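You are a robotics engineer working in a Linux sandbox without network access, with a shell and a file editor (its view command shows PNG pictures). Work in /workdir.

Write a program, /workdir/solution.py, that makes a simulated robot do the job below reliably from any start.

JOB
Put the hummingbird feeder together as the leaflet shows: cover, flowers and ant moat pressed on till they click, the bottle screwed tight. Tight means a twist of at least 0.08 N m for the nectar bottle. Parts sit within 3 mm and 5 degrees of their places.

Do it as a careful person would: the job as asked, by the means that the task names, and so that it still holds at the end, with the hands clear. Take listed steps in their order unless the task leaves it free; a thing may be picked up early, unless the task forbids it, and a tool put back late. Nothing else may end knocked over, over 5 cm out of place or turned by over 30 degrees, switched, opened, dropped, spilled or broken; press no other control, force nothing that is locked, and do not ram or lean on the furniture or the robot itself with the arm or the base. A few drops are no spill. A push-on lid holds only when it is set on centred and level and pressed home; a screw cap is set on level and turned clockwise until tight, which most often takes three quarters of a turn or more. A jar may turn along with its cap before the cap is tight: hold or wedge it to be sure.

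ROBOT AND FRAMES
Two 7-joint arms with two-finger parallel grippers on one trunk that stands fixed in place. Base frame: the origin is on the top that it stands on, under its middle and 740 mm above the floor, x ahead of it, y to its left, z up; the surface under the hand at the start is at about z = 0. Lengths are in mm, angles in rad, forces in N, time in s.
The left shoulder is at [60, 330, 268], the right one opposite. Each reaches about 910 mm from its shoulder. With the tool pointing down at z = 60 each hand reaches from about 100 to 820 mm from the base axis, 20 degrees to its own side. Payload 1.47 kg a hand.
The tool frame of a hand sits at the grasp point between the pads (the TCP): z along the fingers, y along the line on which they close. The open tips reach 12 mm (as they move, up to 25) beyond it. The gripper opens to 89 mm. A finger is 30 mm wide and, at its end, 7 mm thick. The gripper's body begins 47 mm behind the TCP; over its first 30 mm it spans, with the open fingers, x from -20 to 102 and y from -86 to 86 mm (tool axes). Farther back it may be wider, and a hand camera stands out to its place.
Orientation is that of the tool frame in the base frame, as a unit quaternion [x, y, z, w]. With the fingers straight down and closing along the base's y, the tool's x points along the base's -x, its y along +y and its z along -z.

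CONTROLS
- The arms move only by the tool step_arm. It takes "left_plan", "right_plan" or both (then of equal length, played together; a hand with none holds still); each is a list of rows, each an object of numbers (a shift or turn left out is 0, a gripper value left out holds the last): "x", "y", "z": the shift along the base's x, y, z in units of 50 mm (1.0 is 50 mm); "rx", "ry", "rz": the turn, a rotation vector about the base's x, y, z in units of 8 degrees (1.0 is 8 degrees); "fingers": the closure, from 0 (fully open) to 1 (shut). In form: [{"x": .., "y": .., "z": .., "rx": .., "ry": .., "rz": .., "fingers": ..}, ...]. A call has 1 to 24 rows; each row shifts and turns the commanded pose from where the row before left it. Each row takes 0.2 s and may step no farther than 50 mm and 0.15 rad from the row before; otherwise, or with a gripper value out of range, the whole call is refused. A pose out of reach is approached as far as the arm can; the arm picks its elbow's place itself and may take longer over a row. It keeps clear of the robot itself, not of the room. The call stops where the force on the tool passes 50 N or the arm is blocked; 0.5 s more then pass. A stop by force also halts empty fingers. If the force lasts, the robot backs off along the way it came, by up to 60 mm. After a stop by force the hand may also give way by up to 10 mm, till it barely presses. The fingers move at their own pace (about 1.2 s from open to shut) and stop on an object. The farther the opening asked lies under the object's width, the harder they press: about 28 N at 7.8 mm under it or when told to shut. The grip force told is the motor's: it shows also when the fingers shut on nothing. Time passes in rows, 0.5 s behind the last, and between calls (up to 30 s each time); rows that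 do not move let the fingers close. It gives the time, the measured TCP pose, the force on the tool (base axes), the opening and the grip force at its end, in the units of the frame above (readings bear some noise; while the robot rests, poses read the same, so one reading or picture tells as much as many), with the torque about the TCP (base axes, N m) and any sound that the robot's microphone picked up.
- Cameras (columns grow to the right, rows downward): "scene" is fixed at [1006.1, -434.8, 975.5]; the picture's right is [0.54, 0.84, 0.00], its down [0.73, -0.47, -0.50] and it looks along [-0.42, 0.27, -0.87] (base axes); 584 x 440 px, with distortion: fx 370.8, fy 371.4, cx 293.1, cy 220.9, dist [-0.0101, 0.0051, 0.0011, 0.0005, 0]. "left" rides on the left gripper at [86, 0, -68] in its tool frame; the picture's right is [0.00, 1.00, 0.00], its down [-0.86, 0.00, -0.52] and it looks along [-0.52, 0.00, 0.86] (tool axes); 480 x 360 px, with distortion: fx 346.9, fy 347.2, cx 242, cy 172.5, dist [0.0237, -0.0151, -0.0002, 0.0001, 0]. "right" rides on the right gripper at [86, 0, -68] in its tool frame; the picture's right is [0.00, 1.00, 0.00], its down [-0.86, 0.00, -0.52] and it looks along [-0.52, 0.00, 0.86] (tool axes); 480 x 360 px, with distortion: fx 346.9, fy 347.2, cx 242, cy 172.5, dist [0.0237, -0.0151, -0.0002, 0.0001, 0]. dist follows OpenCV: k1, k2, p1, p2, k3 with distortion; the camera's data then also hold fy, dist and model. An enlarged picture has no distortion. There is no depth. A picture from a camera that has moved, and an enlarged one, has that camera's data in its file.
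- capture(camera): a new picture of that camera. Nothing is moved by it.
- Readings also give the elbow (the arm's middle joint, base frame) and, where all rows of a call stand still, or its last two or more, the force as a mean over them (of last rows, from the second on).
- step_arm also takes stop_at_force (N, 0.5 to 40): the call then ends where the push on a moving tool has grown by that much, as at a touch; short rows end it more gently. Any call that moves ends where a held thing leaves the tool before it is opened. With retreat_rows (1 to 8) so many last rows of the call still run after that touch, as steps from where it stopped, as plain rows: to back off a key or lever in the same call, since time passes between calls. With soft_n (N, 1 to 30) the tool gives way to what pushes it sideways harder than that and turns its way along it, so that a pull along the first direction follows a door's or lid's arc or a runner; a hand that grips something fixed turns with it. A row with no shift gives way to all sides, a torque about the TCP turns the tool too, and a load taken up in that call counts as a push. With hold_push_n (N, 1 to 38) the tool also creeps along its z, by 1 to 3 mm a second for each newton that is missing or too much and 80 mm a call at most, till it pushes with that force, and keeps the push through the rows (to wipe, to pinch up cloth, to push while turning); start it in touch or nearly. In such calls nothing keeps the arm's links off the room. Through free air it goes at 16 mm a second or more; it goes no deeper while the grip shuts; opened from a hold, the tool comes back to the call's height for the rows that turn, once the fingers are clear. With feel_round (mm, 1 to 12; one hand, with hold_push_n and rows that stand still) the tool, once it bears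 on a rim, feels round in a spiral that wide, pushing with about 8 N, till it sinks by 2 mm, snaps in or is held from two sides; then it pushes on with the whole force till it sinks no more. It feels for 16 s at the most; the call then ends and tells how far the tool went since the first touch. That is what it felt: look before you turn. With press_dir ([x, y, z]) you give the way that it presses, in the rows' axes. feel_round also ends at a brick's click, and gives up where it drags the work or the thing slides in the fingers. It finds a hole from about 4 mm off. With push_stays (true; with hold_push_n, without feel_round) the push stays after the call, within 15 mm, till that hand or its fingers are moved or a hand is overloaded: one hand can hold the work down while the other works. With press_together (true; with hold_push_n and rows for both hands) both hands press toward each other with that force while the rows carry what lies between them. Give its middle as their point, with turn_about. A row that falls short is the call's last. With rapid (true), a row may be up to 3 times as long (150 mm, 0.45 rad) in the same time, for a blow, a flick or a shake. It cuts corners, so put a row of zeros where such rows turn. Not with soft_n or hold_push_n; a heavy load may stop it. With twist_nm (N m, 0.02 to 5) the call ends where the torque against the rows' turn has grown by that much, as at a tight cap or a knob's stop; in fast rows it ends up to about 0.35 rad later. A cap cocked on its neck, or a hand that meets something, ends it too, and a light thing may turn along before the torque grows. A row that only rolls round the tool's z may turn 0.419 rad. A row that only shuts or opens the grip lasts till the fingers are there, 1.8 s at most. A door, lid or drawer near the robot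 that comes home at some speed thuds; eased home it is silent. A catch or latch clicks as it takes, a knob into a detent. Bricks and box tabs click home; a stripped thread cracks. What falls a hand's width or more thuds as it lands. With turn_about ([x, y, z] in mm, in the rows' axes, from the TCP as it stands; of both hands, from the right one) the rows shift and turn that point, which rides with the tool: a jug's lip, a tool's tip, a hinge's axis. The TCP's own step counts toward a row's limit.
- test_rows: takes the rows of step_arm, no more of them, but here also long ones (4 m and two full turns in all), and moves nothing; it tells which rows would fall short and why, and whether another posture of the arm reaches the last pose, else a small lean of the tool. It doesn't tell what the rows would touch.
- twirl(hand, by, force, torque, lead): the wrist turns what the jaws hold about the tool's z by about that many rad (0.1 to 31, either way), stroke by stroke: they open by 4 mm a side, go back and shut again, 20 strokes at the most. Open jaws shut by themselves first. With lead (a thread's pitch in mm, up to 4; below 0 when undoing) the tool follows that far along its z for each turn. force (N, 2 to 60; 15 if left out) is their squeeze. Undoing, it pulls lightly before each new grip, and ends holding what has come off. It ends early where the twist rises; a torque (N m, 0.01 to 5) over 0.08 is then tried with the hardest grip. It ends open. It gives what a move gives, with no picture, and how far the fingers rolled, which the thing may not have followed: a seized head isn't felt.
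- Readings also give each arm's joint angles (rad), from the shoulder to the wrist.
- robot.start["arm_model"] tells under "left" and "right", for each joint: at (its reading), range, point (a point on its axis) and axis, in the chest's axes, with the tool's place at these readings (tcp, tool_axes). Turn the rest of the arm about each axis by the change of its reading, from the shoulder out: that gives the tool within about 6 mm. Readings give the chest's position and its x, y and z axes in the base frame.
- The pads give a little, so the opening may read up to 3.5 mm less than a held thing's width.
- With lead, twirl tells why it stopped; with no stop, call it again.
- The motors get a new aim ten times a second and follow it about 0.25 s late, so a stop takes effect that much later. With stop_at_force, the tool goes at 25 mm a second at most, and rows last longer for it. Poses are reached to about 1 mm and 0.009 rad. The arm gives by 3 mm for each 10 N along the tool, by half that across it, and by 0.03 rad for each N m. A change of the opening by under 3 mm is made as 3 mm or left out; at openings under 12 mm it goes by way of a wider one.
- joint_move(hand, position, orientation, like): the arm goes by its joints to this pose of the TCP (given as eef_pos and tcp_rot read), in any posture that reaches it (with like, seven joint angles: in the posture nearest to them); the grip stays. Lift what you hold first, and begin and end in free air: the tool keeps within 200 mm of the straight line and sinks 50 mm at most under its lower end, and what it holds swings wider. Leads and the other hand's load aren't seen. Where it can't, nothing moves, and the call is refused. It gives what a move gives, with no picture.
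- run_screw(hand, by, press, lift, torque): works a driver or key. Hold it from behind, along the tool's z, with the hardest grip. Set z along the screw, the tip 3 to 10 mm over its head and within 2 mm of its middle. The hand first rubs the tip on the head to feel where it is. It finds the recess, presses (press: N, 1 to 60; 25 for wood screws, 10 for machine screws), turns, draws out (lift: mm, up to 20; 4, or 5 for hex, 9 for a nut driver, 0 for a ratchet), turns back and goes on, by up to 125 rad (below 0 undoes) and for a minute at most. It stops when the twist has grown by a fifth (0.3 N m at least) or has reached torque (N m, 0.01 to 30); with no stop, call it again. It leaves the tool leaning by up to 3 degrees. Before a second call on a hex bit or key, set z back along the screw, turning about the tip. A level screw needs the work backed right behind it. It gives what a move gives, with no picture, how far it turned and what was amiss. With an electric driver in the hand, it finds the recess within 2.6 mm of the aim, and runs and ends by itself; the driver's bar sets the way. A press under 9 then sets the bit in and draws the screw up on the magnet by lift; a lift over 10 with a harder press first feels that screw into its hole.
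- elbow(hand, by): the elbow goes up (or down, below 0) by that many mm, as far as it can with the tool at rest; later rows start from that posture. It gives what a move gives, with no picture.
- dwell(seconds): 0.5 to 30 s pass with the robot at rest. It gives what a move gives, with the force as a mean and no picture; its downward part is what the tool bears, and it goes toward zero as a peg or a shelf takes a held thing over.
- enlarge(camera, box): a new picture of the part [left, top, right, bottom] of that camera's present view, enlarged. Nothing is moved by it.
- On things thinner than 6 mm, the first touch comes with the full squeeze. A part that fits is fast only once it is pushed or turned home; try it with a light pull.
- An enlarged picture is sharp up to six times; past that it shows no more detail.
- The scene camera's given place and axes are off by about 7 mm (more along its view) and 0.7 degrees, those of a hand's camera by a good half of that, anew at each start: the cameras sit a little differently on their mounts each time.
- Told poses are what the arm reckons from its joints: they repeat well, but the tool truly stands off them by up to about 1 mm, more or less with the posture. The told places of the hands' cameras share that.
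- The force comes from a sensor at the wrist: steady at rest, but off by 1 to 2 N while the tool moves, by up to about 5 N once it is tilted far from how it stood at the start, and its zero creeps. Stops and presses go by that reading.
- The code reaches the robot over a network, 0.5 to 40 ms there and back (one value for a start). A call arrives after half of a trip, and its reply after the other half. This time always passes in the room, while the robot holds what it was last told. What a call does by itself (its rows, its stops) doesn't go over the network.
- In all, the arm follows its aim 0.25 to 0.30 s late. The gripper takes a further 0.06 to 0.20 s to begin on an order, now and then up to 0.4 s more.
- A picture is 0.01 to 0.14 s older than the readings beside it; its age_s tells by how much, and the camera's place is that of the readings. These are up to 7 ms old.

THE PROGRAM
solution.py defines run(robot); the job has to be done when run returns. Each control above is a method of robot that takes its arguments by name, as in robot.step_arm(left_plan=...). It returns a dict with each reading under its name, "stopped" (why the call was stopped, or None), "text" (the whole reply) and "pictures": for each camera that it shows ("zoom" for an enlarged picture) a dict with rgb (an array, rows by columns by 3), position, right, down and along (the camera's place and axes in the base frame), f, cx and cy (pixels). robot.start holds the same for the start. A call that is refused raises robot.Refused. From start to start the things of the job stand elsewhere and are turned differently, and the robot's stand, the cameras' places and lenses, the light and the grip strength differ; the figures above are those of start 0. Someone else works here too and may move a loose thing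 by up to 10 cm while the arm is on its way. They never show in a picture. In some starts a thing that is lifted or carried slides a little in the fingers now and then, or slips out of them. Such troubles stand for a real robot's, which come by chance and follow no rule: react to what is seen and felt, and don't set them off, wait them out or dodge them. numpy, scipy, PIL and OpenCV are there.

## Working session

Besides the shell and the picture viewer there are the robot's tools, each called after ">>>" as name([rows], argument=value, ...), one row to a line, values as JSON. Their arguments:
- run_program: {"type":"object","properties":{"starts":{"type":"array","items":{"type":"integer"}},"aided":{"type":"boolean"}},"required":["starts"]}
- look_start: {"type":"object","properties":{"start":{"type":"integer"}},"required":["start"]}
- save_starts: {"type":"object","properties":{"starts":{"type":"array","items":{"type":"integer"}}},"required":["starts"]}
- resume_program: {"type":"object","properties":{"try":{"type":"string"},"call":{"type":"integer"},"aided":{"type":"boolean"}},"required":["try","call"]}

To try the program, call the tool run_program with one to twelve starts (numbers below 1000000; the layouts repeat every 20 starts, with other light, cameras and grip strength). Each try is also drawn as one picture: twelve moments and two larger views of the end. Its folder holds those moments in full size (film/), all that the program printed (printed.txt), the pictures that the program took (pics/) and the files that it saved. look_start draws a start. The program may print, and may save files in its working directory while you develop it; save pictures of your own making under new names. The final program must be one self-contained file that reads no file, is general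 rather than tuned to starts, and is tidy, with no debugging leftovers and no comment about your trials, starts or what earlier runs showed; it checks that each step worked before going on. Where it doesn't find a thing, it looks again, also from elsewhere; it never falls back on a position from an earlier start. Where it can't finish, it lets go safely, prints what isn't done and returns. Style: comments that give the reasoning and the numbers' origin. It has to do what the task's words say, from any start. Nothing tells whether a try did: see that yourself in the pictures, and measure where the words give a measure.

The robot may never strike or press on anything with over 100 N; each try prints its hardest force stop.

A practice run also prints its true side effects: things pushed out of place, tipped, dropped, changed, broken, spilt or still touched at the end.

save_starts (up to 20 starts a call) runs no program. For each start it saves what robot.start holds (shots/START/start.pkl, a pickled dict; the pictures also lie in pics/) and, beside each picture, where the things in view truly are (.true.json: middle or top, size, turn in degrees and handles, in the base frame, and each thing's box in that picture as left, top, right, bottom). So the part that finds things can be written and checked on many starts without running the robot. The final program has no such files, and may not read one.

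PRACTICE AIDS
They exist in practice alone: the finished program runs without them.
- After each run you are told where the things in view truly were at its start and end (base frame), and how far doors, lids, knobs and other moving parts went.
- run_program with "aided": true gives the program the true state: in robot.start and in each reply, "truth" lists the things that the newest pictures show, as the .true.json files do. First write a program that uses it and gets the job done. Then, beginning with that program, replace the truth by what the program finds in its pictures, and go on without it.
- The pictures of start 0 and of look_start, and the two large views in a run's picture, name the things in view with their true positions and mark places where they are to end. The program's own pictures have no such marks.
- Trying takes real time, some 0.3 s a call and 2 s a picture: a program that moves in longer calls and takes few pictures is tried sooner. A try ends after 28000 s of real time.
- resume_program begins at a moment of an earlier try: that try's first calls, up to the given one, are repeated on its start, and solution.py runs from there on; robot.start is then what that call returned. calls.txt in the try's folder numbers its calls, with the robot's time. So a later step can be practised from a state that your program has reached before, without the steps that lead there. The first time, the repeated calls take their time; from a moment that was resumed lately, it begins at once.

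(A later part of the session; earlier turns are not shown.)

```bash
cd /workdir; cat src/36_find.py src/40_rig.py
```

```text
# ---------------------------------------------------------------- finding things on the table

REACHED = (-330, -930), (1030, 930)  # the corners of all that the arms can get at
CELL = 20.0
TALL = 75.0  # no part stands this high on the table


def stereo_points(first, second):
    """Points in the room from two views side by side, wherever both show the same marking."""
    right = unit(second.at - first.at)
    along = unit(first.axes[:, 2] - first.axes[:, 2] @ right * right)
    span, focal = 96, first.focal[0]  # 96 px of disparity reach as near as 220 mm
    columns, rows = np.meshgrid(np.arange(-span, first.size[0]), np.arange(first.size[1]))
    rays = (along + (columns[..., None] - first.middle[0]) / focal * right
            + (rows[..., None] - first.middle[1]) / focal * np.cross(along, right))
    greys = [view.sample(view.logs.mean(-1), view.project(view.at + 500 * rays)) for view in (first, second)]
    matcher = cv2.StereoSGBM_create(0, span, 7, 200, 1200, 1, 0, 15, 80, 1)
    shift = matcher.compute(*(np.clip((grey - 2.4) * 80, 0, 255).astype('u1') for grey in greys)) / 16
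    slopes = [cv2.Sobel(grey, cv2.CV_32F, 1, 0) / 8 for grey in
              (greys[0], first.sample(greys[1], np.dstack([columns + span - shift, rows])))]
    both, one, two = (cv2.blur(a * b, (7, 7)) for a, b in (slopes, slopes[:1] * 2, slopes[1:] * 2))
    good = (shift > 5) & (np.abs(slopes[0]) > 0.03) & (both > 0.9 * np.sqrt(np.abs(one * two)))
    points = first.at + rays[good] * focal * length(second.at - first.at) / shift[good, None]
    return points[first.shows(points, 6) & second.shows(points, 6)]


def leaflet_corners(points):
    """The corners of the sloping plane that holds most of the tall points, from the table up."""
    points = points[:: max(1, len(points) // 4000)]
    random, best = np.random.default_rng(0), np.zeros(len(points), bool)
    for _ in range(300 if len(points) > 300 else 0):
        first = points[random.integers(len(points))]
        near = np.linalg.norm(points - first, axis=1) < 300
        normal = unit(np.cross(*(random.choice(points[near], 2) - first)))
        on_it = near & (np.abs((points - first) @ normal) < 7)
        if 0.25 < abs(normal[2]) < 0.93 and on_it.sum() > best.sum() and points[on_it, 2].std() > 15:
            best = on_it
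    if not best.any():
        return None
    for _ in range(2):
        middle = points[best].mean(0)
        normal = np.linalg.svd(points[best] - middle, full_matrices=False)[2][2]
        best = (np.abs((points - middle) @ normal) < 8) & (np.linalg.norm(points - middle, axis=1) < 300)
    across = unit(np.cross(Z, normal))
    up = np.cross(normal, across)
    # The print ends about 12 mm short of the card's edges.
    left, right = np.percentile((points[best] - middle) @ across, (0.5, 99.5)) + (-15, 15)
    top = np.percentile((points[best] - middle) @ up, 99.5) + 20
    return np.array([middle + a * across + b * up for a, b in
                     ((left, -middle[2] / up[2]), (right, -middle[2] / up[2]), (right, top), (left, top))])


def leaflet_columns(corners):
    """Columns under the card and under its stand, which reaches 25 mm past the upper edge."""
    across, up = corners[1] - corners[0], corners[3] - corners[0]
    wide, deep, radius = length(across), length(up[:2]), 14
    return np.array([(*(corners[0] + across * a / wide + up * b / deep)[:2], radius, up[2] * min(b + 6, deep) / deep)
                     for a in np.linspace(radius - 3, wide - radius + 3, int(wide / 18))
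                     for b in np.arange(radius - 3, deep + 25 - radius / 2, 16)])


def cell_columns(points):
    """Columns over the cells that hold many points and have such neighbours: no chance matches."""
    cells, which, counts = np.unique(np.round(points[:, :2] / CELL), axis=0, return_inverse=True, return_counts=True)
    columns = np.array([(*cells[i] * CELL, CELL * 0.7, np.sort(points[which.ravel() == i, 2])[-6] + 10)
                        for i in np.flatnonzero(counts >= 15)]).reshape(-1, 4)
    alike = (np.abs(columns[:, None] - columns) < (1.5 * CELL, 1.5 * CELL, 1, 90)).all(-1)
    return columns[alike.sum(1) >= 3]


def tall_things(pairs):
    """The leaflet's corners, if it was seen, and columns for it and for all else that is tall."""
    points = np.vstack([stereo_points(*pair) for pair in pairs])
    points = points[(points[:, 2] > TALL) & ((points[:, :2] > REACHED[0]) & (points[:, :2] < REACHED[1])).all(1)]
    robot = np.vstack([MAST_BALLS] + [pairs[0][0].balls[hand][:5] for hand in HANDS])
    points = points[ball_gaps(points[:, None], 0, robot) > 45]
    corners = leaflet_corners(points)
    if corners is None:
        return None, cell_columns(points)
    card = leaflet_columns(corners)
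    rest = cell_columns(points)
    beside = np.linalg.norm(rest[:, None, :2] - card[:, :2], axis=-1).min(1, initial=99) > 2 * CELL
    return corners, np.vstack([card, rest[beside]])


def dark_lines(dark):
    """Of a map of darkness with pixels of about 4 mm, what is narrow: not the floor or a shadow."""
    return np.minimum(cv2.morphologyEx(dark, cv2.MORPH_TOPHAT, np.ones((11, 11), 'u1')) / 0.1, 1)


class TopView:
    """Views straightened onto a plane at about the parts' height and blended into one map."""

    STEP = 4.0

    def __init__(self, views, leaflet, low, high, height=18.0):
        x, y = np.meshgrid(*(np.arange(a, b, self.STEP) for a, b in zip(low, high)))
        self.points = np.dstack([x, y, np.full(x.shape, height)])
        self.views, self.weights, self.maps = views, [], {}
        for view in views:
            printed = np.zeros(view.rgb.shape[:2], 'u1')
            if leaflet is not None:
                # The leaflet's pictures show the same parts. Only what is before the camera is drawn.
                steps = np.linspace(0, 1, 30)[:, None]
                rim = np.vstack([a + steps * (b - a) for a, b in zip(leaflet, np.roll(leaflet, 1, 0))])
                if (view.depth(rim) > 30).sum() > 3:
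                    fill(printed, view.project(rim[view.depth(rim) > 30]))
            seen = view.shows(self.points) & (view.sample(printed, view.project(self.points)) == 0)
            self.weights.append((seen * (500 / np.linalg.norm(self.points - view.at, axis=-1)) ** 4).astype('f4'))
        self.seen = (sum(self.weights) > 0.05).astype('f4')

    def blend(self, colour):
        if colour not in self.maps:
            total = sum(weight * view.sample(view.colour(colour), view.project(self.points))
                        for view, weight in zip(self.views, self.weights))
            image = total / (sum(self.weights) + 1e-6) * self.seen
            self.maps[colour] = dark_lines(image) if colour == 'dark' else image
        return self.maps[colour]

    def vouch_for(self, place, radius):
        """Lets the surroundings of a place count as table, whatever their colour."""
        near = np.linalg.norm((self.points - place)[..., :2], axis=-1) < radius
        self.maps['grey'] = np.maximum(self.blend('grey'), near * self.seen)

    def band(self, image, inner, outer, least_seen, half=0.0, angle=0.0):
        """Round each place, the mean of an image between two distances from a line 2 half long.
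        Where less than the least share of that band was seen, the unseen counts as zero."""
        steps = np.arange(-int((half + outer) / self.STEP), int((half + outer) / self.STEP) + 1) * self.STEP
        u, v = turn(-angle * Z)[:2, :2] @ np.reshape(np.meshgrid(steps, steps), (2, -1))
        distance = np.hypot(np.maximum(np.abs(u) - half, 0), v).reshape(len(steps), -1)
        kernel = ((distance >= inner) & (distance <= outer)).astype('f4')
        total, seen = (cv2.filter2D(each, -1, kernel / kernel.sum(), borderType=cv2.BORDER_CONSTANT)
                       for each in (image, self.seen))
        return total / np.maximum(seen, least_seen)

    def places(self, bands, half=0.0):
        """The spots (score, place, angle) that best match a pattern of bands (colour, inner and
        outer radius, weight), best first. Only those with grey round them are on this table."""
        angles = around(2 + 2 * int(half / 4))[:1 + int(half / 4)]
        scores = np.array([sum(weight * self.band(self.blend(colour), inner, outer, 0.6 if weight > 0 else 0.2, half, angle)
                               for colour, inner, outer, weight in bands) for angle in angles])
        size = bands[0][2]
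        best = scores.max(0) * np.clip(self.band(self.blend('grey'), size + 15, size + 60, 0.33) / 0.45, 0, 1)
        spots = []
        while best.max() > 0.12 and len(spots) < 8:
            at = np.unravel_index(best.argmax(), best.shape)
            spots.append((float(best[at]), self.points[at], angles[scores[(slice(None), *at)].argmax()]))
            best[np.linalg.norm(self.points - self.points[at], axis=-1) < 2 * size + half] = 0
        return spots


def silhouette_guesses(shape, rests, view, near, within):
    """Slides the shape's silhouette in each resting pose over the picture, up to within mm from a
    place. Returns the poses where they cover most of the colour and least else, best first."""
    shrink = min(1.0, 48 / (shape.size * view.pixels_per_mm(near)))
    colour, hidden = (cv2.resize(image, None, fx=shrink, fy=shrink, interpolation=cv2.INTER_AREA)
                      for image in (view.colour(shape.colour), view.robot_mask))
    gain = np.where(hidden, -0.1, (dark_lines(colour) if shape.colour == 'dark' else colour) - 0.5).astype('f4')
    pixel, slide, half = view.project(near), int(within * view.pixels_per_mm(near) * shrink) + 1, 34
    corner = np.round(pixel * shrink) - half - slide
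    window = cv2.warpAffine(gain, np.c_[np.eye(2), -corner], (2 * (half + slide) + 1,) * 2, borderValue=-0.2)
    guesses = []
    for rest in rests:
        height = shape.middle(rest)[2]
        at = view.ground(pixel, height) - rest[1] @ shape.centre
        stamp = np.zeros((2 * half + 1,) * 2, 'u1')
        for piece in shape.screens:
            fill(stamp, (view.project(at + piece @ rest[1].T) - pixel) * shrink + half)
        scores = cv2.matchTemplate(window, stamp.astype('f4'), cv2.TM_CCORR)
        _, score, _, best = cv2.minMaxLoc(scores)
        centre = view.ground((corner + best + half + 0.5) / shrink - 0.5, height)
        guesses.append((score, (centre - rest[1] @ shape.centre, rest[1])))
    return [pose for _, pose in sorted(guesses, key=lambda guess: -guess[0])]


def tilt_of(pose):
    return angle_between(pose[1][:, 2], Z)


def measure(shape, guess, view, floors):
    """Fits a thing that lies about. floors(place) gives the heights that it can lie on there.

    One picture tells distance and a slight tilt poorly. So the thing is taken to rest on a floor
    as guessed, unless it fits clearly better leaning, or even lying on something unknown."""
    loose, share = fit(shape, guess, [view], (8, 8, 3, 0.12, 0.12, 0.3))
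    found = [(loose, share - 0.2)]
    for (at, rotation), lean, doubt in ((guess, 0.003, 0.0), (loose, 0.03, 0.1)):
        middle = at + rotation @ shape.centre
        for floor in floors(middle):
            height = shape.middle(shape.standing(rotation, middle, floor))[2]
            start = shape.standing(rotation, view.ground(view.project(middle), height), floor)
            pose, share = fit(shape, start, [view], (8, 8, 0.4, lean, lean, 0.3))
            found.append((pose, share - doubt))
    return best_of(found)


def shown_share(shape, pose, view):
    return view.shows(pose[0] + contour(shape, pose, view, 4)[0] @ pose[1].T).mean()


def recognise(kind, view, near, floors, within=35):
    """The pose and share of the best fit to a part that lies within some mm of a place. A fit that
    is mostly hidden counts for less: a few stray edges would bear it out."""
    guesses = []
    for rests in kind.rests:
        poses = [kind.shape.standing(rest, near, max(floors(near))) for rest in rests]
        guesses += silhouette_guesses(kind.shape, poses, view, near, within)[:kind.tries]
    found = [measure(kind.shape, guess, view, floors) for guess in guesses]
    return best_of((pose, share * min(1, shown_share(kind.shape, pose, view) / 0.6)) for pose, share in found)


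def spokes_turned(pose, view):
    """The ring's pose with its x axis along one of its six spokes, which the outline doesn't show."""
    points = pose[0] + circle(74, 11, 180) @ pose[1].T
    light = view.sample(view.logs.max(-1), view.project(points)[None])[0]
    thin = np.clip(np.minimum(np.roll(light, 3), np.roll(light, -3)) - light, 0, 0.3) * view.shows(points)
    return pose[0], pose[1] @ turn(np.angle(thin @ np.exp(6j * around(180))) / 6 * Z)


# ---------------------------------------------------------------- moving and looking

# In transit the hand stays over all that may lie on the table unseen.
UNSEEN = np.array([[0, 0, 5000, 45.0]])


def other(hand):
    return 'left' if hand == 'right' else 'right'


def outward(hand):
    return np.sign(SHOULDER[hand][1])


def from_shoulder(hand, places):
    return np.linalg.norm((places - SHOULDER[hand])[..., :2], axis=-1)


def camera_pose(at, along):
    """The tool pose that puts its camera at a place, looking along a way, with the picture level."""
    along = unit(along)
    right = unit(np.cross(Z, along))
    return compose((at, np.c_[right, np.cross(along, right), along]), invert(CAMERA_MOUNT))


def drawn_back(pose, by):
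    return shifted(pose, -by * pose[1][:, 2])


class Rig:
    """The robot with its latest readings and what is known to be in its way. One arm works at a
    time; the other waits, folded up high."""

    def __init__(self, robot):
        self.robot, self.now, self.clicks, self.parked = robot, dict(robot.start), 0, set()
        self.correction = {hand: NO_CORRECTION for hand in HANDS}
        self.calibration = {hand: 0.0 for hand in HANDS}
        self.mount = {hand: compose(invert(self.pose(hand)), told_pose(robot.start['pictures'][hand]))
                      for hand in HANDS}
        self.load = {hand: NO_BALLS for hand in HANDS}
        self.waiting = {hand: self.balls(hand)[:5] for hand in HANDS}  # each arm as last parked
        self.trail = {hand: [] for hand in HANDS}  # the postures that each arm has gone through
        self.obstacles = {}
        # No wall stands within these discs (x, y, radius): round the mast, round the arms' feet,
        # which need this room to turn, round the hands as they started and straight ahead.
        self.free = [(0, 0, 125), (480, 0, 250)]
        for hand in HANDS:
            self.free += [(*SHOULDER[hand][:2], 190), (*self.pose(hand)[0][:2], 120), (400, 300 * outward(hand), 200)]

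    def call(self, control, **arguments):
        reply = getattr(self.robot, control)(**arguments)
        self.now.update(reply)
        self.clicks += 'snap' in str(reply.get('heard'))
        return reply

    def pose(self, hand):
        return np.array(self.now[hand + '_eef_pos']), Rotation.from_quat(self.now[hand + '_tcp_rot']).as_matrix()

    def joints(self, hand):
        return np.array(self.now[hand + '_joint angles'])

    def width(self, hand):
        return self.now[hand + '_gripper_width']

    def twist(self, hand):
        return self.now[hand + '_wrist_torque'][2]

    def balls(self, hand):
        (at, rotation), load = self.pose(hand), self.load[hand]
        return np.vstack([robot_balls(hand, self.joints(hand), self.width(hand)),
                          np.c_[at + load[:, :3] @ rotation.T, load[:, 3]]])

    def space(self, hand, width=None, without=None, extra=NO_BALLS, loaded=True, planning=False):
        """The room for one arm. For planning, the other arm counts as parked."""
        columns = [extra] + [each for thing, each in self.obstacles.items() if thing is not without]
        second = self.waiting[other(hand)] if planning else self.balls(other(hand))
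        fixed = np.vstack([MAST_BALLS, second])
        return Space(hand, self.width(hand) if width is None else width, np.vstack(columns), fixed,
                     np.array(self.free, float), self.load[hand] if loaded else NO_BALLS)

    def free_hands(self, place):
        """The empty hands, first the one that is handier for a place or is at work already."""
        return sorted((hand for hand in HANDS if not len(self.load[hand])), key=lambda hand: (
            max(abs(from_shoulder(hand, place) - 420), 130) + 100 * (hand in self.parked)))

    def use(self, hand):
        self.park(other(hand))
        self.parked.discard(hand)

    def park(self, hand):
        if hand not in self.parked:
            options = [(out, yaw) for out in (0.9, 0.45, 0.0) for yaw in around(6)]
            ways = [[(SHOULDER[hand] + 210 * heading(out * outward(hand)) + 290 * Z, turn(yaw * Z) @ DOWN)]
                    for out, yaw in options]
            self.reach(hand, ways, np.array([1 - out for out, _ in options]))
            self.parked.add(hand)
            self.waiting[hand] = self.balls(hand)

    def reach(self, hand, ways, extra_costs=0.0, space=None, least_gap=0.0):
        """Travels to the first pose of the cheapest of the ways and returns that way's index."""
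        costs, joints = (space or self.space(hand)).postures(ways, self.joints(hand), least_gap)
        costs = costs + extra_costs
        order = [int(i) for i in np.argsort(costs) if np.isfinite(costs[i])]
        for count, spare, search in ((4, 12, False), (1, 12, True), (4, 5, False), (3, 3, True)):
            for i in order[:count]:
                legs = self.space(hand, extra=UNSEEN).path(self.joints(hand), joints[i],
                                                           self.trail[hand][-6:], spare, search)
                if legs and all(self.leg(hand, each) for each in legs):
                    return i
        raise NoWay(f'the {hand} hand finds no way there')

    def leg(self, hand, joints, splits=2):
        """Goes by the joints to a posture. False if the robot refuses that."""
        position, rotation = tool_at(hand, joints)
        try:
            reply = self.call('joint_move', hand=hand, position=position.tolist(), like=joints.tolist(),
                              orientation=Rotation.from_matrix(rotation).as_quat().tolist())
        except self.robot.Refused:
            # A leg that bulges too far from the straight line is refused; its halves bulge less.
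            middle = (self.joints(hand) + joints) / 2
            return splits > 0 and self.leg(hand, middle, splits - 1) and self.leg(hand, joints, splits - 1)
        if reply['stopped']:
            raise Failed(f'the {hand} arm was stopped: {reply["stopped"]}')
        self.trail[hand].append(joints)
        return True

    def step(self, hand, rows, **options):
        """Plays rows and says why they were stopped, if they were."""
        return self.call('step_arm', **{hand + '_plan': rows}, **options)['stopped']

    def rows(self, hand, pose):
        at, rotation = self.pose(hand)
        shift, spin = pose[0] - at, turn_between(rotation, pose[1])
        count = int(np.ceil(max(length(shift) / 30, length(spin) / 0.12, 1)))
        values = np.r_[shift / 50, np.degrees(spin) / 8] / count
        return [dict(zip(('x', 'y', 'z', 'rx', 'ry', 'rz'), values.tolist()))] * min(count, 24)

    def line(self, hand, pose):
        stopped = self.step(hand, self.rows(hand, pose))
        if stopped:
            raise Failed(f'the {hand} arm was stopped: {stopped}')

    def feel(self, hand, pose, force=3.5):
        """Goes straight to a pose unless it touches something. Returns how far short it ended."""
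        self.step(hand, self.rows(hand, pose), stop_at_force=force)
        return length(pose[0] - self.pose(hand)[0])

    def push(self, hand, force):
        """Bears straight down with a force, which lasts till the next move."""
        self.step(hand, [{}] * 2, hold_push_n=force, press_dir=[0, 0, -1])

    def roll(self, hand, angle, step, **options):
        """Turns the hand about the upright, clockwise from above, in rows of at most step rad."""
        count = min(int(abs(angle) / step) + 1, 24)
        return self.step(hand, [{'rz': -np.degrees(np.clip(angle / count, -step, step)) / 8}] * count, **options)

    def spin(self, hand):
        """The last joint's angle, counted clockwise from above when the fingers point down."""
        return self.joints(hand)[6] * SENSE[hand][6]

    def free_roll(self, hand, without):
        """The least and the most spin to which the hand can roll from where it is."""
        spins = np.linspace(-2.9, 2.9, 59)
        joints = np.tile(self.joints(hand), (len(spins), 1))
        joints[:, 6] = spins * SENSE[hand][6]
        blocked = spins[self.space(hand, without=without).gaps(joints) < 3]
        first = blocked[blocked < self.spin(hand)].max(initial=-3.0) + 0.1
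        last = blocked[blocked >= self.spin(hand)].min(initial=3.0) - 0.1
        if last - first < 1.9:
            raise NoWay(f'the {hand} hand has no room to turn')
        return first, last

    def fingers(self, hand, width):
        self.step(hand, [{'fingers': float(np.clip(1 - width / OPEN, 0, 1))}])

    def view_of(self, hand, picture):
        return View(picture, hand, self.correction[hand], {each: self.balls(each) for each in HANDS},
                    self.mount[hand], self.width(hand))

    def capture(self, hand):
        return self.view_of(hand, self.call('capture', camera=hand)['pictures'][hand])

    def enlarge(self, hand, box):
        return self.view_of(hand, self.call('enlarge', camera=hand, box=[float(b) for b in box])['pictures']['zoom'])

    def close_up(self, hand, point, size):
        """An enlarged picture, at least size mm wide and high, round a point."""
        picture = self.robot.start['pictures'][hand]
        at, axes = compose(compose(self.pose(hand), self.mount[hand]), self.correction[hand])
        x, y, depth = (point - at) @ axes
        high, wide = picture['rgb'].shape[:2]
        half = vec(wide, high) / 2 * np.clip(picture['f'] * size / max(depth, 1) / high, 1 / 6, 1)
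        middle = vec(picture['cx'], picture['cy']) + picture['f'] * vec(x, y) / max(depth, 1)
        middle = np.clip(middle, half, vec(wide, high) - half)
        view = self.enlarge(hand, np.r_[middle - half, middle + half])
        view.far = depth
        return view

    def calibrate(self, hand):
        """Finds how the camera truly sits from where it shows the open fingers, which stand in the
        picture's lower corners. Before a dark background it is tried again at the next stop."""
        if self.calibration[hand] > 0.9 or self.width(hand) < OPEN - 2:
            return
        views = [self.enlarge(hand, box) for box in ((0, 210, 200, 360), (280, 210, 480, 360))]
        for view in views:
            view.robot_mask[:] = 0
        tool, camera = views[0].tool, (views[0].at, views[0].axes)
        # The camera may sit 10 mm off, but the fit only holds on to edges within about 3 mm.
        steps = (0, 4, -4, 8, -8)
        for off in sorted((vec(right, 0, along) for right in steps for along in steps), key=length):
            seen, share = fit(fingers_shape(self.width(hand)), shifted(tool, camera[1] @ off), views,
                              (4, 4, 4, 0.005, 0.005, 0.005), (7, 5, 3, 2, 1, 0.6), tool[1])
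            if share > self.calibration[hand]:
                self.calibration[hand] = share
                self.correction[hand] = compose(invert(views[0].told), compose(tool, compose(invert(seen), camera)))
            if share > 0.9:
                return

    def aim(self, hand, point, distance, spread, shunned=()):
        """Puts the camera at a distance from a point, with a free sight of all within spread mm of
        it, and if it can not from the shunned directions."""
        sides = np.array([heading(yaw) * np.cos(up) + Z * np.sin(up) for yaw in around(12) for up in (1.3, 1.05, 0.8, 0.55)])
        space = self.space(hand)
        steps = np.linspace(0.3, 0.9, 9)
        sight = point + distance * steps[:, None] * sides[:, None]
        widths = spread * (1 - steps)
        blocked = -np.minimum(space.room_gaps(sight, widths), ball_gaps(sight, widths, np.vstack([space.fixed, self.balls(hand)[:5]])))
        costs = 2 * np.abs(np.arcsin(sides[:, 2]) - 1.05) + 0.15 * np.clip(blocked, 0, 40)
        for side in shunned:
            costs += 1.5 * (sides @ side > 0.85)
        return sides[self.reach(hand, [[camera_pose(point + side * distance, -side)] for side in sides], costs, least_gap=12)]
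```

```bash
cd /workdir; cat src/50_table.py exp/dev.py
```

```text
# ---------------------------------------------------------------- keeping track of the parts

# Where each hand's camera surveys from, 540 mm up (x, y outward, heading in degrees): ahead, out
# to its own side, back at the robot's feet and across the middle.
SURVEY_STOPS = (400, 250, 12), (370, 250, 100), (590, 260, 180), (380, 400, -90)
NOT_SURVEYED = np.array([[0, 0, 5000, 290.0]])  # higher than the leaflet
SPOTS = np.array([(x, y, 0.0) for x in range(100, 720, 15) for y in range(-450, 451, 15)])


class Part:
    """One thing on the table. Its pose is None while it is missing, and rough till a close view
    bears it out."""

    def __init__(self, kind):
        self.kind, self.shape, self.name = kind, kind.shape, kind.name
        self.pose = self.view = None
        self.missed_at = []  # where it was looked for in vain
        self.seen_from = []  # the directions of the close looks so far
        self.misses = []  # the hands and grips that were tried on it
        self.tries = 0

    @property
    def place(self):
        return self.shape.middle(self.pose)


class Table:
    """Where the parts are, loose or mounted in the feeder, and how they are found again."""

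    def __init__(self, rig):
        self.rig, self.leaflet = rig, None
        names = ('basin', 'ring', 'cover', 'bottle', 'moat', 'board') + ('flower',) * 4
        self.parts = [Part(KINDS[name]) for name in names]
        self.basin, self.ring, self.cover, self.bottle, self.moat, self.board = self.parts[:6]
        self.flowers = self.parts[6:]
        self.frame = np.zeros(3), np.eye(3)  # the feeder's foot, with x toward a port of the cover
        self.mounted = {}  # for each part in the feeder, where its foot is in that frame
        self.standing_room = [(0, 0)] + [SHOULDER[hand][:2] for hand in HANDS]

    @property
    def anchor(self):
        """The mounted part that shows best where the feeder is."""
        return [part for part in (self.basin, self.ring, self.cover) if part in self.mounted][-1]

    def note(self, part, pose, view=None):
        """Records a pose, with the view that bears it out. The feeder moves with a mounted part."""
        if part in self.mounted and pose is not None:
            rotation = self.frame[1]
            if part is self.cover and view is not None:
                # The cover looks the same each quarter turn; the nearest keeps the ports' order.
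                turned = azimuth(pose[1][:, 0] @ rotation)
                rotation = turn(((turned + np.pi / 4) % (np.pi / 2) - np.pi / 4) * Z) @ rotation
            self.frame = pose[0] * (1, 1, 0), rotation
            for each, seat in self.mounted.items():
                self.mount(each, seat)
            return
        part.pose, part.view = pose, view
        if pose is not None:
            self.rig.obstacles[part] = part.shape.columns(pose) + (view is None) * vec(0, 0, 5, 5)
        elif part not in self.mounted:
            self.rig.obstacles.pop(part, None)
        if view is not None:
            # Whoever laid the part there had room for a hand round it.
            self.rig.free.append((*part.place[:2], 150))

    def lose(self, part):
        part.missed_at.append(part.place)
        self.note(part, None)

    def mount(self, part, seat):
        self.mounted[part] = seat
        part.pose = compose(self.frame, (seat, np.eye(3)))
        self.rig.obstacles[part] = part.shape.columns(part.pose)

    def unmount(self, part):
        del self.mounted[part]
        self.note(part, part.pose)

    def seats(self, part):
        """Where a part can go, in the feeder's frame: on the axis, or in a port that is free."""
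        if part not in self.flowers:
            return [part.kind.seat * Z]
        return [port + part.kind.seat * Z for port in PORTS
                if all(length((seat - port)[:2]) > 1 for seat in self.mounted.values())]

    def place_of(self, seat):
        return self.frame[0] + self.frame[1] @ seat

    def floors(self, part):
        """A function that gives the heights on which the part can lie at a place."""
        def heights(place):
            if part in self.mounted:
                return [self.mounted[part][2]]
            raised = []  # heights, each with how far inside its edge the place is
            if self.board.pose is not None and part is not self.board:
                local = (place - self.board.pose[0]) @ self.board.pose[1]
                raised.append((12.0, (vec(172.5, 35) - np.abs(local[:2])).min()))
            if self.cover in self.mounted:
                raised.append((43.0, 63 - length((place - self.frame[0])[:2])))
            for seat in self.seats(part) if self.mounted else ():
                apart = length((place - self.place_of(seat))[:2])
                raised.append((seat[2] + part.kind.loose, -apart / 2))
            return ([height for height, inside in raised if inside > -10]
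                    + [0.0] * all(inside < 10 for _, inside in raised))
        return heights

    def spot_costs(self, places, part, room, ignored=None):
        """How bad places are for setting a part down with room mm round its middle. Both hands
        should get there with the fingers down, and turn all round without meeting what is tall."""
        columns = np.vstack([each for thing, each in self.rig.obstacles.items()
                             if thing is not part and thing is not ignored])
        beside = np.linalg.norm(places[:, None, :2] - columns[:, :2], axis=-1) - columns[:, 2]
        known = np.array(self.standing_room, float)
        shortfalls = (
            (room - beside.min(1, initial=room), 12),
            (part.shape.size / 2 + 10 - beside.min(1, initial=room), 1),
            (175 - beside[:, columns[:, 3] > 100].min(1, initial=175), 15),
            (240 - np.linalg.norm(places, axis=1), 15),  # the mast
            (50 + outside_by(known[outline_of(known)], places[:, :2]), 20),  # the table's edge
            *((np.abs(from_shoulder(hand, places) - 445) - 155, 25) for hand in HANDS))
        return sum(np.maximum(short, 0) / per_unit for short, per_unit in shortfalls)

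    def free_spot(self, part, near, room):
        costs = self.spot_costs(SPOTS, part, room) + np.linalg.norm(SPOTS - near, axis=1) / 1000
        return SPOTS[costs.argmin()], costs.min()

    def survey(self):
        """Looks over all that the arms can reach, in stereo pairs that also show what is tall."""
        rig, pairs = self.rig, []
        rig.obstacles.setdefault('tall', NOT_SURVEYED)
        for hand in sorted(HANDS, key=lambda each: each in rig.parked):
            rig.use(hand)
            stops = [(vec(x, y * outward(hand), 540), np.radians(way * outward(hand)))
                     for x, y, way in SURVEY_STOPS]
            while stops:
                poses = [camera_pose(at, heading(way + aside) * 0.62 - Z * 0.79)
                         for at, way in stops for aside in (0, 0.25, -0.25)]
                ways = [[shifted(pose, side * 30 * pose[1][:, 1]) for side in sides]
                        for pose in poses for sides in ((1, -1), (-1, 1))]
                try:
                    choice = rig.reach(hand, ways, np.tile([0, 0, 0.6, 0.6, 0.6, 0.6], len(stops)))
                except NoWay:
                    break  # the other stops overlap these
                rig.calibrate(hand)
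                first = rig.capture(hand)
                rig.line(hand, ways[choice][1])
                pairs.append((first, rig.capture(hand)))
                del stops[choice // 6]
        if not pairs:
            raise Failed('no camera gets a view of the table')
        if not self.mounted:
            self.leaflet, rig.obstacles['tall'] = tall_things(pairs)
            if self.leaflet is not None:
                self.standing_room += [corner[:2] for corner in self.leaflet[:2]]
        return [view for pair in pairs for view in pair]

    def take_stock(self):
        views = self.survey()
        self.spot(views, [part for part in self.parts if part.pose is None])
        if self.board.pose is not None:
            sockets = self.board.place + SOCKETS @ self.board.pose[1].T
            views.sort(key=lambda view: -view.shows(sockets).sum() * view.pixels_per_mm(sockets[1]))
            self.refine_board(views[:3], (14, 10, 6, 4, 3))

    def refine_board(self, views, reaches):
        (at, rotation), slack = self.board.pose, (10, 10, 0.2, 0.002, 0.002, 0.05)
        pose, share = best_of(fit(BOARD, (at, rotation @ turn(end * Z)), views, slack, reaches)
                              for end in (0, np.pi))
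        if share > self.board.kind.enough:
            self.note(self.board, pose, views[0])

    def spot(self, views, parts, bounds=REACHED):
        """Gives each missing part the best place in the views that nothing else explains."""
        alike = {part.shape.colour for part in parts if part not in self.mounted}
        for view in views:
            for each in self.mounted:
                if each.shape.colour in alike and each.pose is not None:
                    view.hide(each.shape, each.pose)
        top = TopView(views, self.leaflet, *bounds)
        if self.mounted:
            top.vouch_for(self.frame[0], 100)
        places = {kind: top.places(kind.pattern, kind.half) for kind in {each.kind for each in parts}}
        for part in parts:
            def merit(found):
                score, place, _ = found
                for each in self.parts:
                    if (each.pose is not None and each not in self.mounted
                            and each.shape.colour == part.shape.colour
                            and length((each.place - place)[:2]) < each.shape.size / 2):
                        score -= 1 if each.kind is part.kind or each.view is not None else 0.3
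                return score - 0.2 * sum(length((at - place)[:2]) < 30 for at in part.missed_at[1:])

            best = max(places[part.kind], key=merit, default=None)
            if best is not None and merit(best) > 0.33:
                self.guess(part, best[1], turn(best[2] * Z) @ part.kind.rests[0][0])
                self.standing_room.append(best[1][:2])

    def guess(self, part, place, rotation):
        self.note(part, part.shape.standing(rotation, place, max(self.floors(part)(place))))

    def look_at(self, place, distance, spread, shunned=()):
        """Aims an empty hand's camera at a place. Returns the hand and the side it looks from."""
        for hand in self.rig.free_hands(place):
            self.rig.use(hand)
            for farther in (1, 1.5, 2.2):
                try:
                    return hand, self.rig.aim(hand, place, distance * farther, spread, shunned)
                except NoWay:
                    continue
        raise NoWay('no camera gets a view of that place')

    def locate(self, part):
        """Looks closely at a part. Where it isn't, looks from higher up, then all over the table."""
        overviews, surveyed = [], False
        for _ in range(7):
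            if part.pose is None and part.missed_at and len(overviews) < 3:
                place = part.missed_at[-1] * (1, 1, 0)
                hand, side = self.look_at(place, 400, 100, overviews)
                overviews.append(side)
                self.spot([self.rig.capture(hand)], [part], (place[:2] - 330, place[:2] + 330))
            elif part.pose is None and not surveyed:
                surveyed = True
                self.spot(self.survey(), [part])
            if part.pose is not None and self.study(part):
                return
        raise Failed(f'the {part.name} is nowhere to be seen')

    def study(self, part):
        """Takes a close look at a part, and at what lies so near that the fingers must mind it."""
        size = part.shape.size
        hand, side = self.look_at(part.place, 165 + 0.55 * size, size / 2, part.seen_from[-2:])
        part.seen_from.append(side)
        if not self.identify(part, hand):
            self.lose(part)
            return False
        for each in self.parts:
            if each.pose is not None and each.view is None and each not in self.mounted:
                columns = self.rig.obstacles[each]
                gaps = np.linalg.norm(columns[:, :2] - part.place[:2], axis=1) - columns[:, 2]
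                if gaps.min() < size / 2 + 30:
                    self.identify(each, hand)
        return True

    def close_up(self, part, hand, margin):
        """A picture of a part without what is mounted over it or could be taken for it."""
        view = self.rig.close_up(hand, part.place, part.shape.size + margin)
        order = list(self.mounted)
        later = order[order.index(part) + 1:] if part in order else []
        for each in self.parts:
            known = each.view is not None or each in order
            if each.pose is not None and (each in later or (
                    each.kind is part.kind and each is not part and known)):
                view.hide(each.shape, each.pose)
        return view

    def identify(self, part, hand):
        """Finds a part's pose anew in a picture from where the hand is."""
        view = self.close_up(part, hand, 60)
        if part is self.board:
            return self.refine_board([view], (8, 5, 3, 2))
        pose, share = recognise(part.kind, view, part.place, self.floors(part))
        return self.accept(part, spokes_turned(pose, view) if part is self.ring else pose, share, view)

    def confirm(self, part, hand):
        """Sees that a loose part is still as it was. The two views together tell its pose best."""
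        view = self.close_up(part, hand, 50)
        found = measure(part.shape, part.pose, [part.view, view], self.floors(part))
        return self.accept(part, *found, view)

    def track(self, hand, held=None):
        """Measures where the feeder is now, looking past the part that the hand holds."""
        anchor = self.anchor
        if anchor.pose is None:
            return False
        view = self.close_up(anchor, hand, 20)
        if held is not None:
            view.hide(held.part.shape, compose(view.tool, held.pose))
        found = fit(anchor.shape, anchor.pose, [view], (6, 6, 0.3, 0.003, 0.003, 0.15),
                    (12, 8, 5, 3, 2, 1.2))
        return self.accept(anchor, *found, view)

    def accept(self, part, pose, share, view):
        if share > part.kind.enough:
            self.note(part, pose, view)
        return share > part.kind.enough


# ---- development layer: logs and overlays only
def _dev():
    import os, sys, time, pickle, resource, traceback, builtins
    np.set_printoptions(precision=1, suppress=True, linewidth=250)
    G = globals(); log = open('log.txt', 'w'); st = dict(t=0, n=0, truth=[], k=0, fit=None); os.makedirs('ov', exist_ok=True); store = open('views.pkl', 'wb')
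    def P(*a): builtins.print('%5.1f' % st['t'], *a, file=log, flush=True)
    def pr(*a): P('PRINT', *a); builtins.print('%.0f' % st['t'], *a)
    G['print'] = pr
    def wrap(cls, name):
        def deco(f):
            old = getattr(cls, name) if cls else G[name]
            new = lambda *a, **k: f(old, *a, **k)
            setattr(cls, name, new) if cls else G.__setitem__(name, new)
        return deco
    def where():
        f, names = sys._getframe(3), []
        while f and len(names) < 3:
            if f.f_code.co_name not in ('<lambda>', '_', 'step', '<genexpr>'): names.append(f.f_code.co_name)
            f = f.f_back
        return '<'.join(names)
    def keep(v):
        if not hasattr(v, 'id'):
            v.id = st['k'] = st['k'] + 1
            d = {k: x for k, x in v.__dict__.items() if k not in ('logs', 'tints', 'robot_mask', 'rgb')}; d['png'] = cv2.imencode('.png', v.rgb)[1]; d['truth'] = st['truth']; d['t'] = st['t']; d['where'] = where()
            pickle.dump(('view', d), store); store.flush()
        return v
    def overlay(view, shape, pose, name, text):
        im = np.ascontiguousarray(view.rgb[:, :, ::-1]).copy(); im[view.robot_mask > 0] = im[view.robot_mask > 0] * 0.75 + (40, 10, 0)
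        loc = contour(shape, pose, view, 5)[0]; W = pose[0] + loc @ pose[1].T
        for u, ok in zip(view.project(W), view.shows(W)):
            if abs(u).max() < 3000: cv2.circle(im, tuple(np.round(u * 8).astype(int).tolist()), 8, (0, 255, 0) if ok else (255, 0, 0), -1, shift=3)
        cv2.putText(im, text, (4, 20), 0, .6, (0, 255, 255), 2); cv2.imwrite('ov/%03d_%s.jpg' % (view.id, name), im)
        pickle.dump(('fit', dict(id=view.id, name=name, pose=pose, text=text, mask=np.packbits(view.robot_mask))), store); store.flush()
    def against(part, pose):
        c = part.shape.middle(pose); L = [t for t in st['truth'] if part.name in t['name']]
        if not L: return ''
        t = min(L, key=lambda t: length(t['centre'] - c)); return 'err %s tilt %s' % (c - t['centre'], t['tilt'])
    @wrap(Rig, 'call')
    def _(old, self, control, **k):
        try: r = old(self, control, **k)
        except self.robot.Refused as e: P('REFUSED', control, where(), str(e)[:200]); raise
        st['t'] = r.get('time_s', st['t']); st['n'] += 1; st['truth'] = r.get('truth') or st['truth']
        if control in ('capture', 'enlarge'):
            if r.get('heard'): P('HEARD', r['heard'])
            return r
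        h = k.get('hand') or [x for x in k if 'plan' in x][0][:-5]; at, R = self.pose(h)
        extra = '|'.join(l for l in r['text'].split('\n') if not l.startswith(('left_', 'right_', 'chest', 'time_s', 'truth', 'stopped')) and 'joints allow' not in l)[:200]
        P('  #%d' % st['n'], where(), h[0], at, 'tilt %.0f' % np.degrees(angle_between(R[:, 2], -Z)), 'F', np.array(r[h + '_force']), 'Tz', self.twist(h), 'w', self.width(h), 'q7 %.2f' % self.spin(h), k.get('hold_push_n', ''), ('STOP ' + r['stopped'][:110]) if r['stopped'] else '', extra)
        return r
    @wrap(Rig, 'view_of')
    def _(old, *a): return keep(old(*a))
    @wrap(Rig, 'calibrate')
    def _(old, self, hand):
        b = self.calibration[hand]; old(self, hand)
        if b != self.calibration[hand]: P('calib', hand, self.correction[hand][0], '%.2f' % self.calibration[hand])
    @wrap(Table, 'accept')
    def _(old, self, part, pose, share, view):
        w = where().split('<')[0]; w = sys._getframe(2).f_code.co_name
        P('SEE', w, part.name, 'v%d' % view.id, part.shape.middle(pose), 'tilt %.1f' % np.degrees(tilt_of(pose)), 'low %.1f' % part.shape.lowest(pose), 'share %.2f' % share, against(part, pose), 'LOW' if share <= part.kind.enough else '')
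        overlay(view, part.shape, pose, w + '_' + part.name, '%.0fs %s %.2f' % (st['t'], w, share)); return old(self, part, pose, share, view)
    @wrap(None, 'fit')
    def _(old, shape, pose, views, *a, **k):
        r = old(shape, pose, views, *a, **k); st['fit'] = ((st['fit'] or [])[-1:] + [(r, views[-1])]); return r
    @wrap(Job, 'look_in_hand')
    def _(old, self):
        b = self.held.pose; share = old(self); h = self.held; v = st['fit'][-1][1]; pose = compose(v.tool, h.pose)
        P('HAND', h.part.name, 'v%d' % v.id, 'd', h.part.shape.middle(h.pose) - h.part.shape.middle(b), np.degrees(turn_between(b[1], h.pose[1])), 'shares', ['%.2f' % f[0][1] for f in st['fit']], against(h.part, pose))
        overlay(v, h.part.shape, pose, 'hand_' + h.part.name, '%.0fs hand %.2f' % (st['t'], share)); return share
    @wrap(Table, 'spot')
    def _(old, self, views, parts, *a):
        old(self, views, parts, *a)
        for p in parts: P('SPOT', p.name, p.pose and p.place, 'v%d' % views[-1].id)
        P('leaflet', None if self.leaflet is None else self.leaflet.round().tolist(), 'tall', len(self.rig.obstacles['tall']))
    @wrap(Table, 'refine_board')
    def _(old, self, *a): old(self, *a); P('BOARD', self.board.place, '%.0f' % np.degrees(azimuth(self.board.pose[1][:, 0])), ['%.2f' % f[0][1] for f in st['fit']])
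    @wrap(Job, 'plan')
    def _(old, self, part, targets):
        t0 = time.process_time(); r = old(self, part, targets)
        P('PLAN', part.name, r and (r[0], 'grip %d' % part.kind.grips.index(r[1]), r[2].place, r[2].tilt, r[2].seat is not None), 'cpu %.1f' % (time.process_time() - t0)); return r
    @wrap(Job, 'run')
    def _(old, self):
        try: old(self)
        except Exception: P(traceback.format_exc()); raise
        finally: P('END cpu %.0f' % time.process_time(), 'MB', resource.getrusage(0).ru_maxrss // 1024)
_dev()
```

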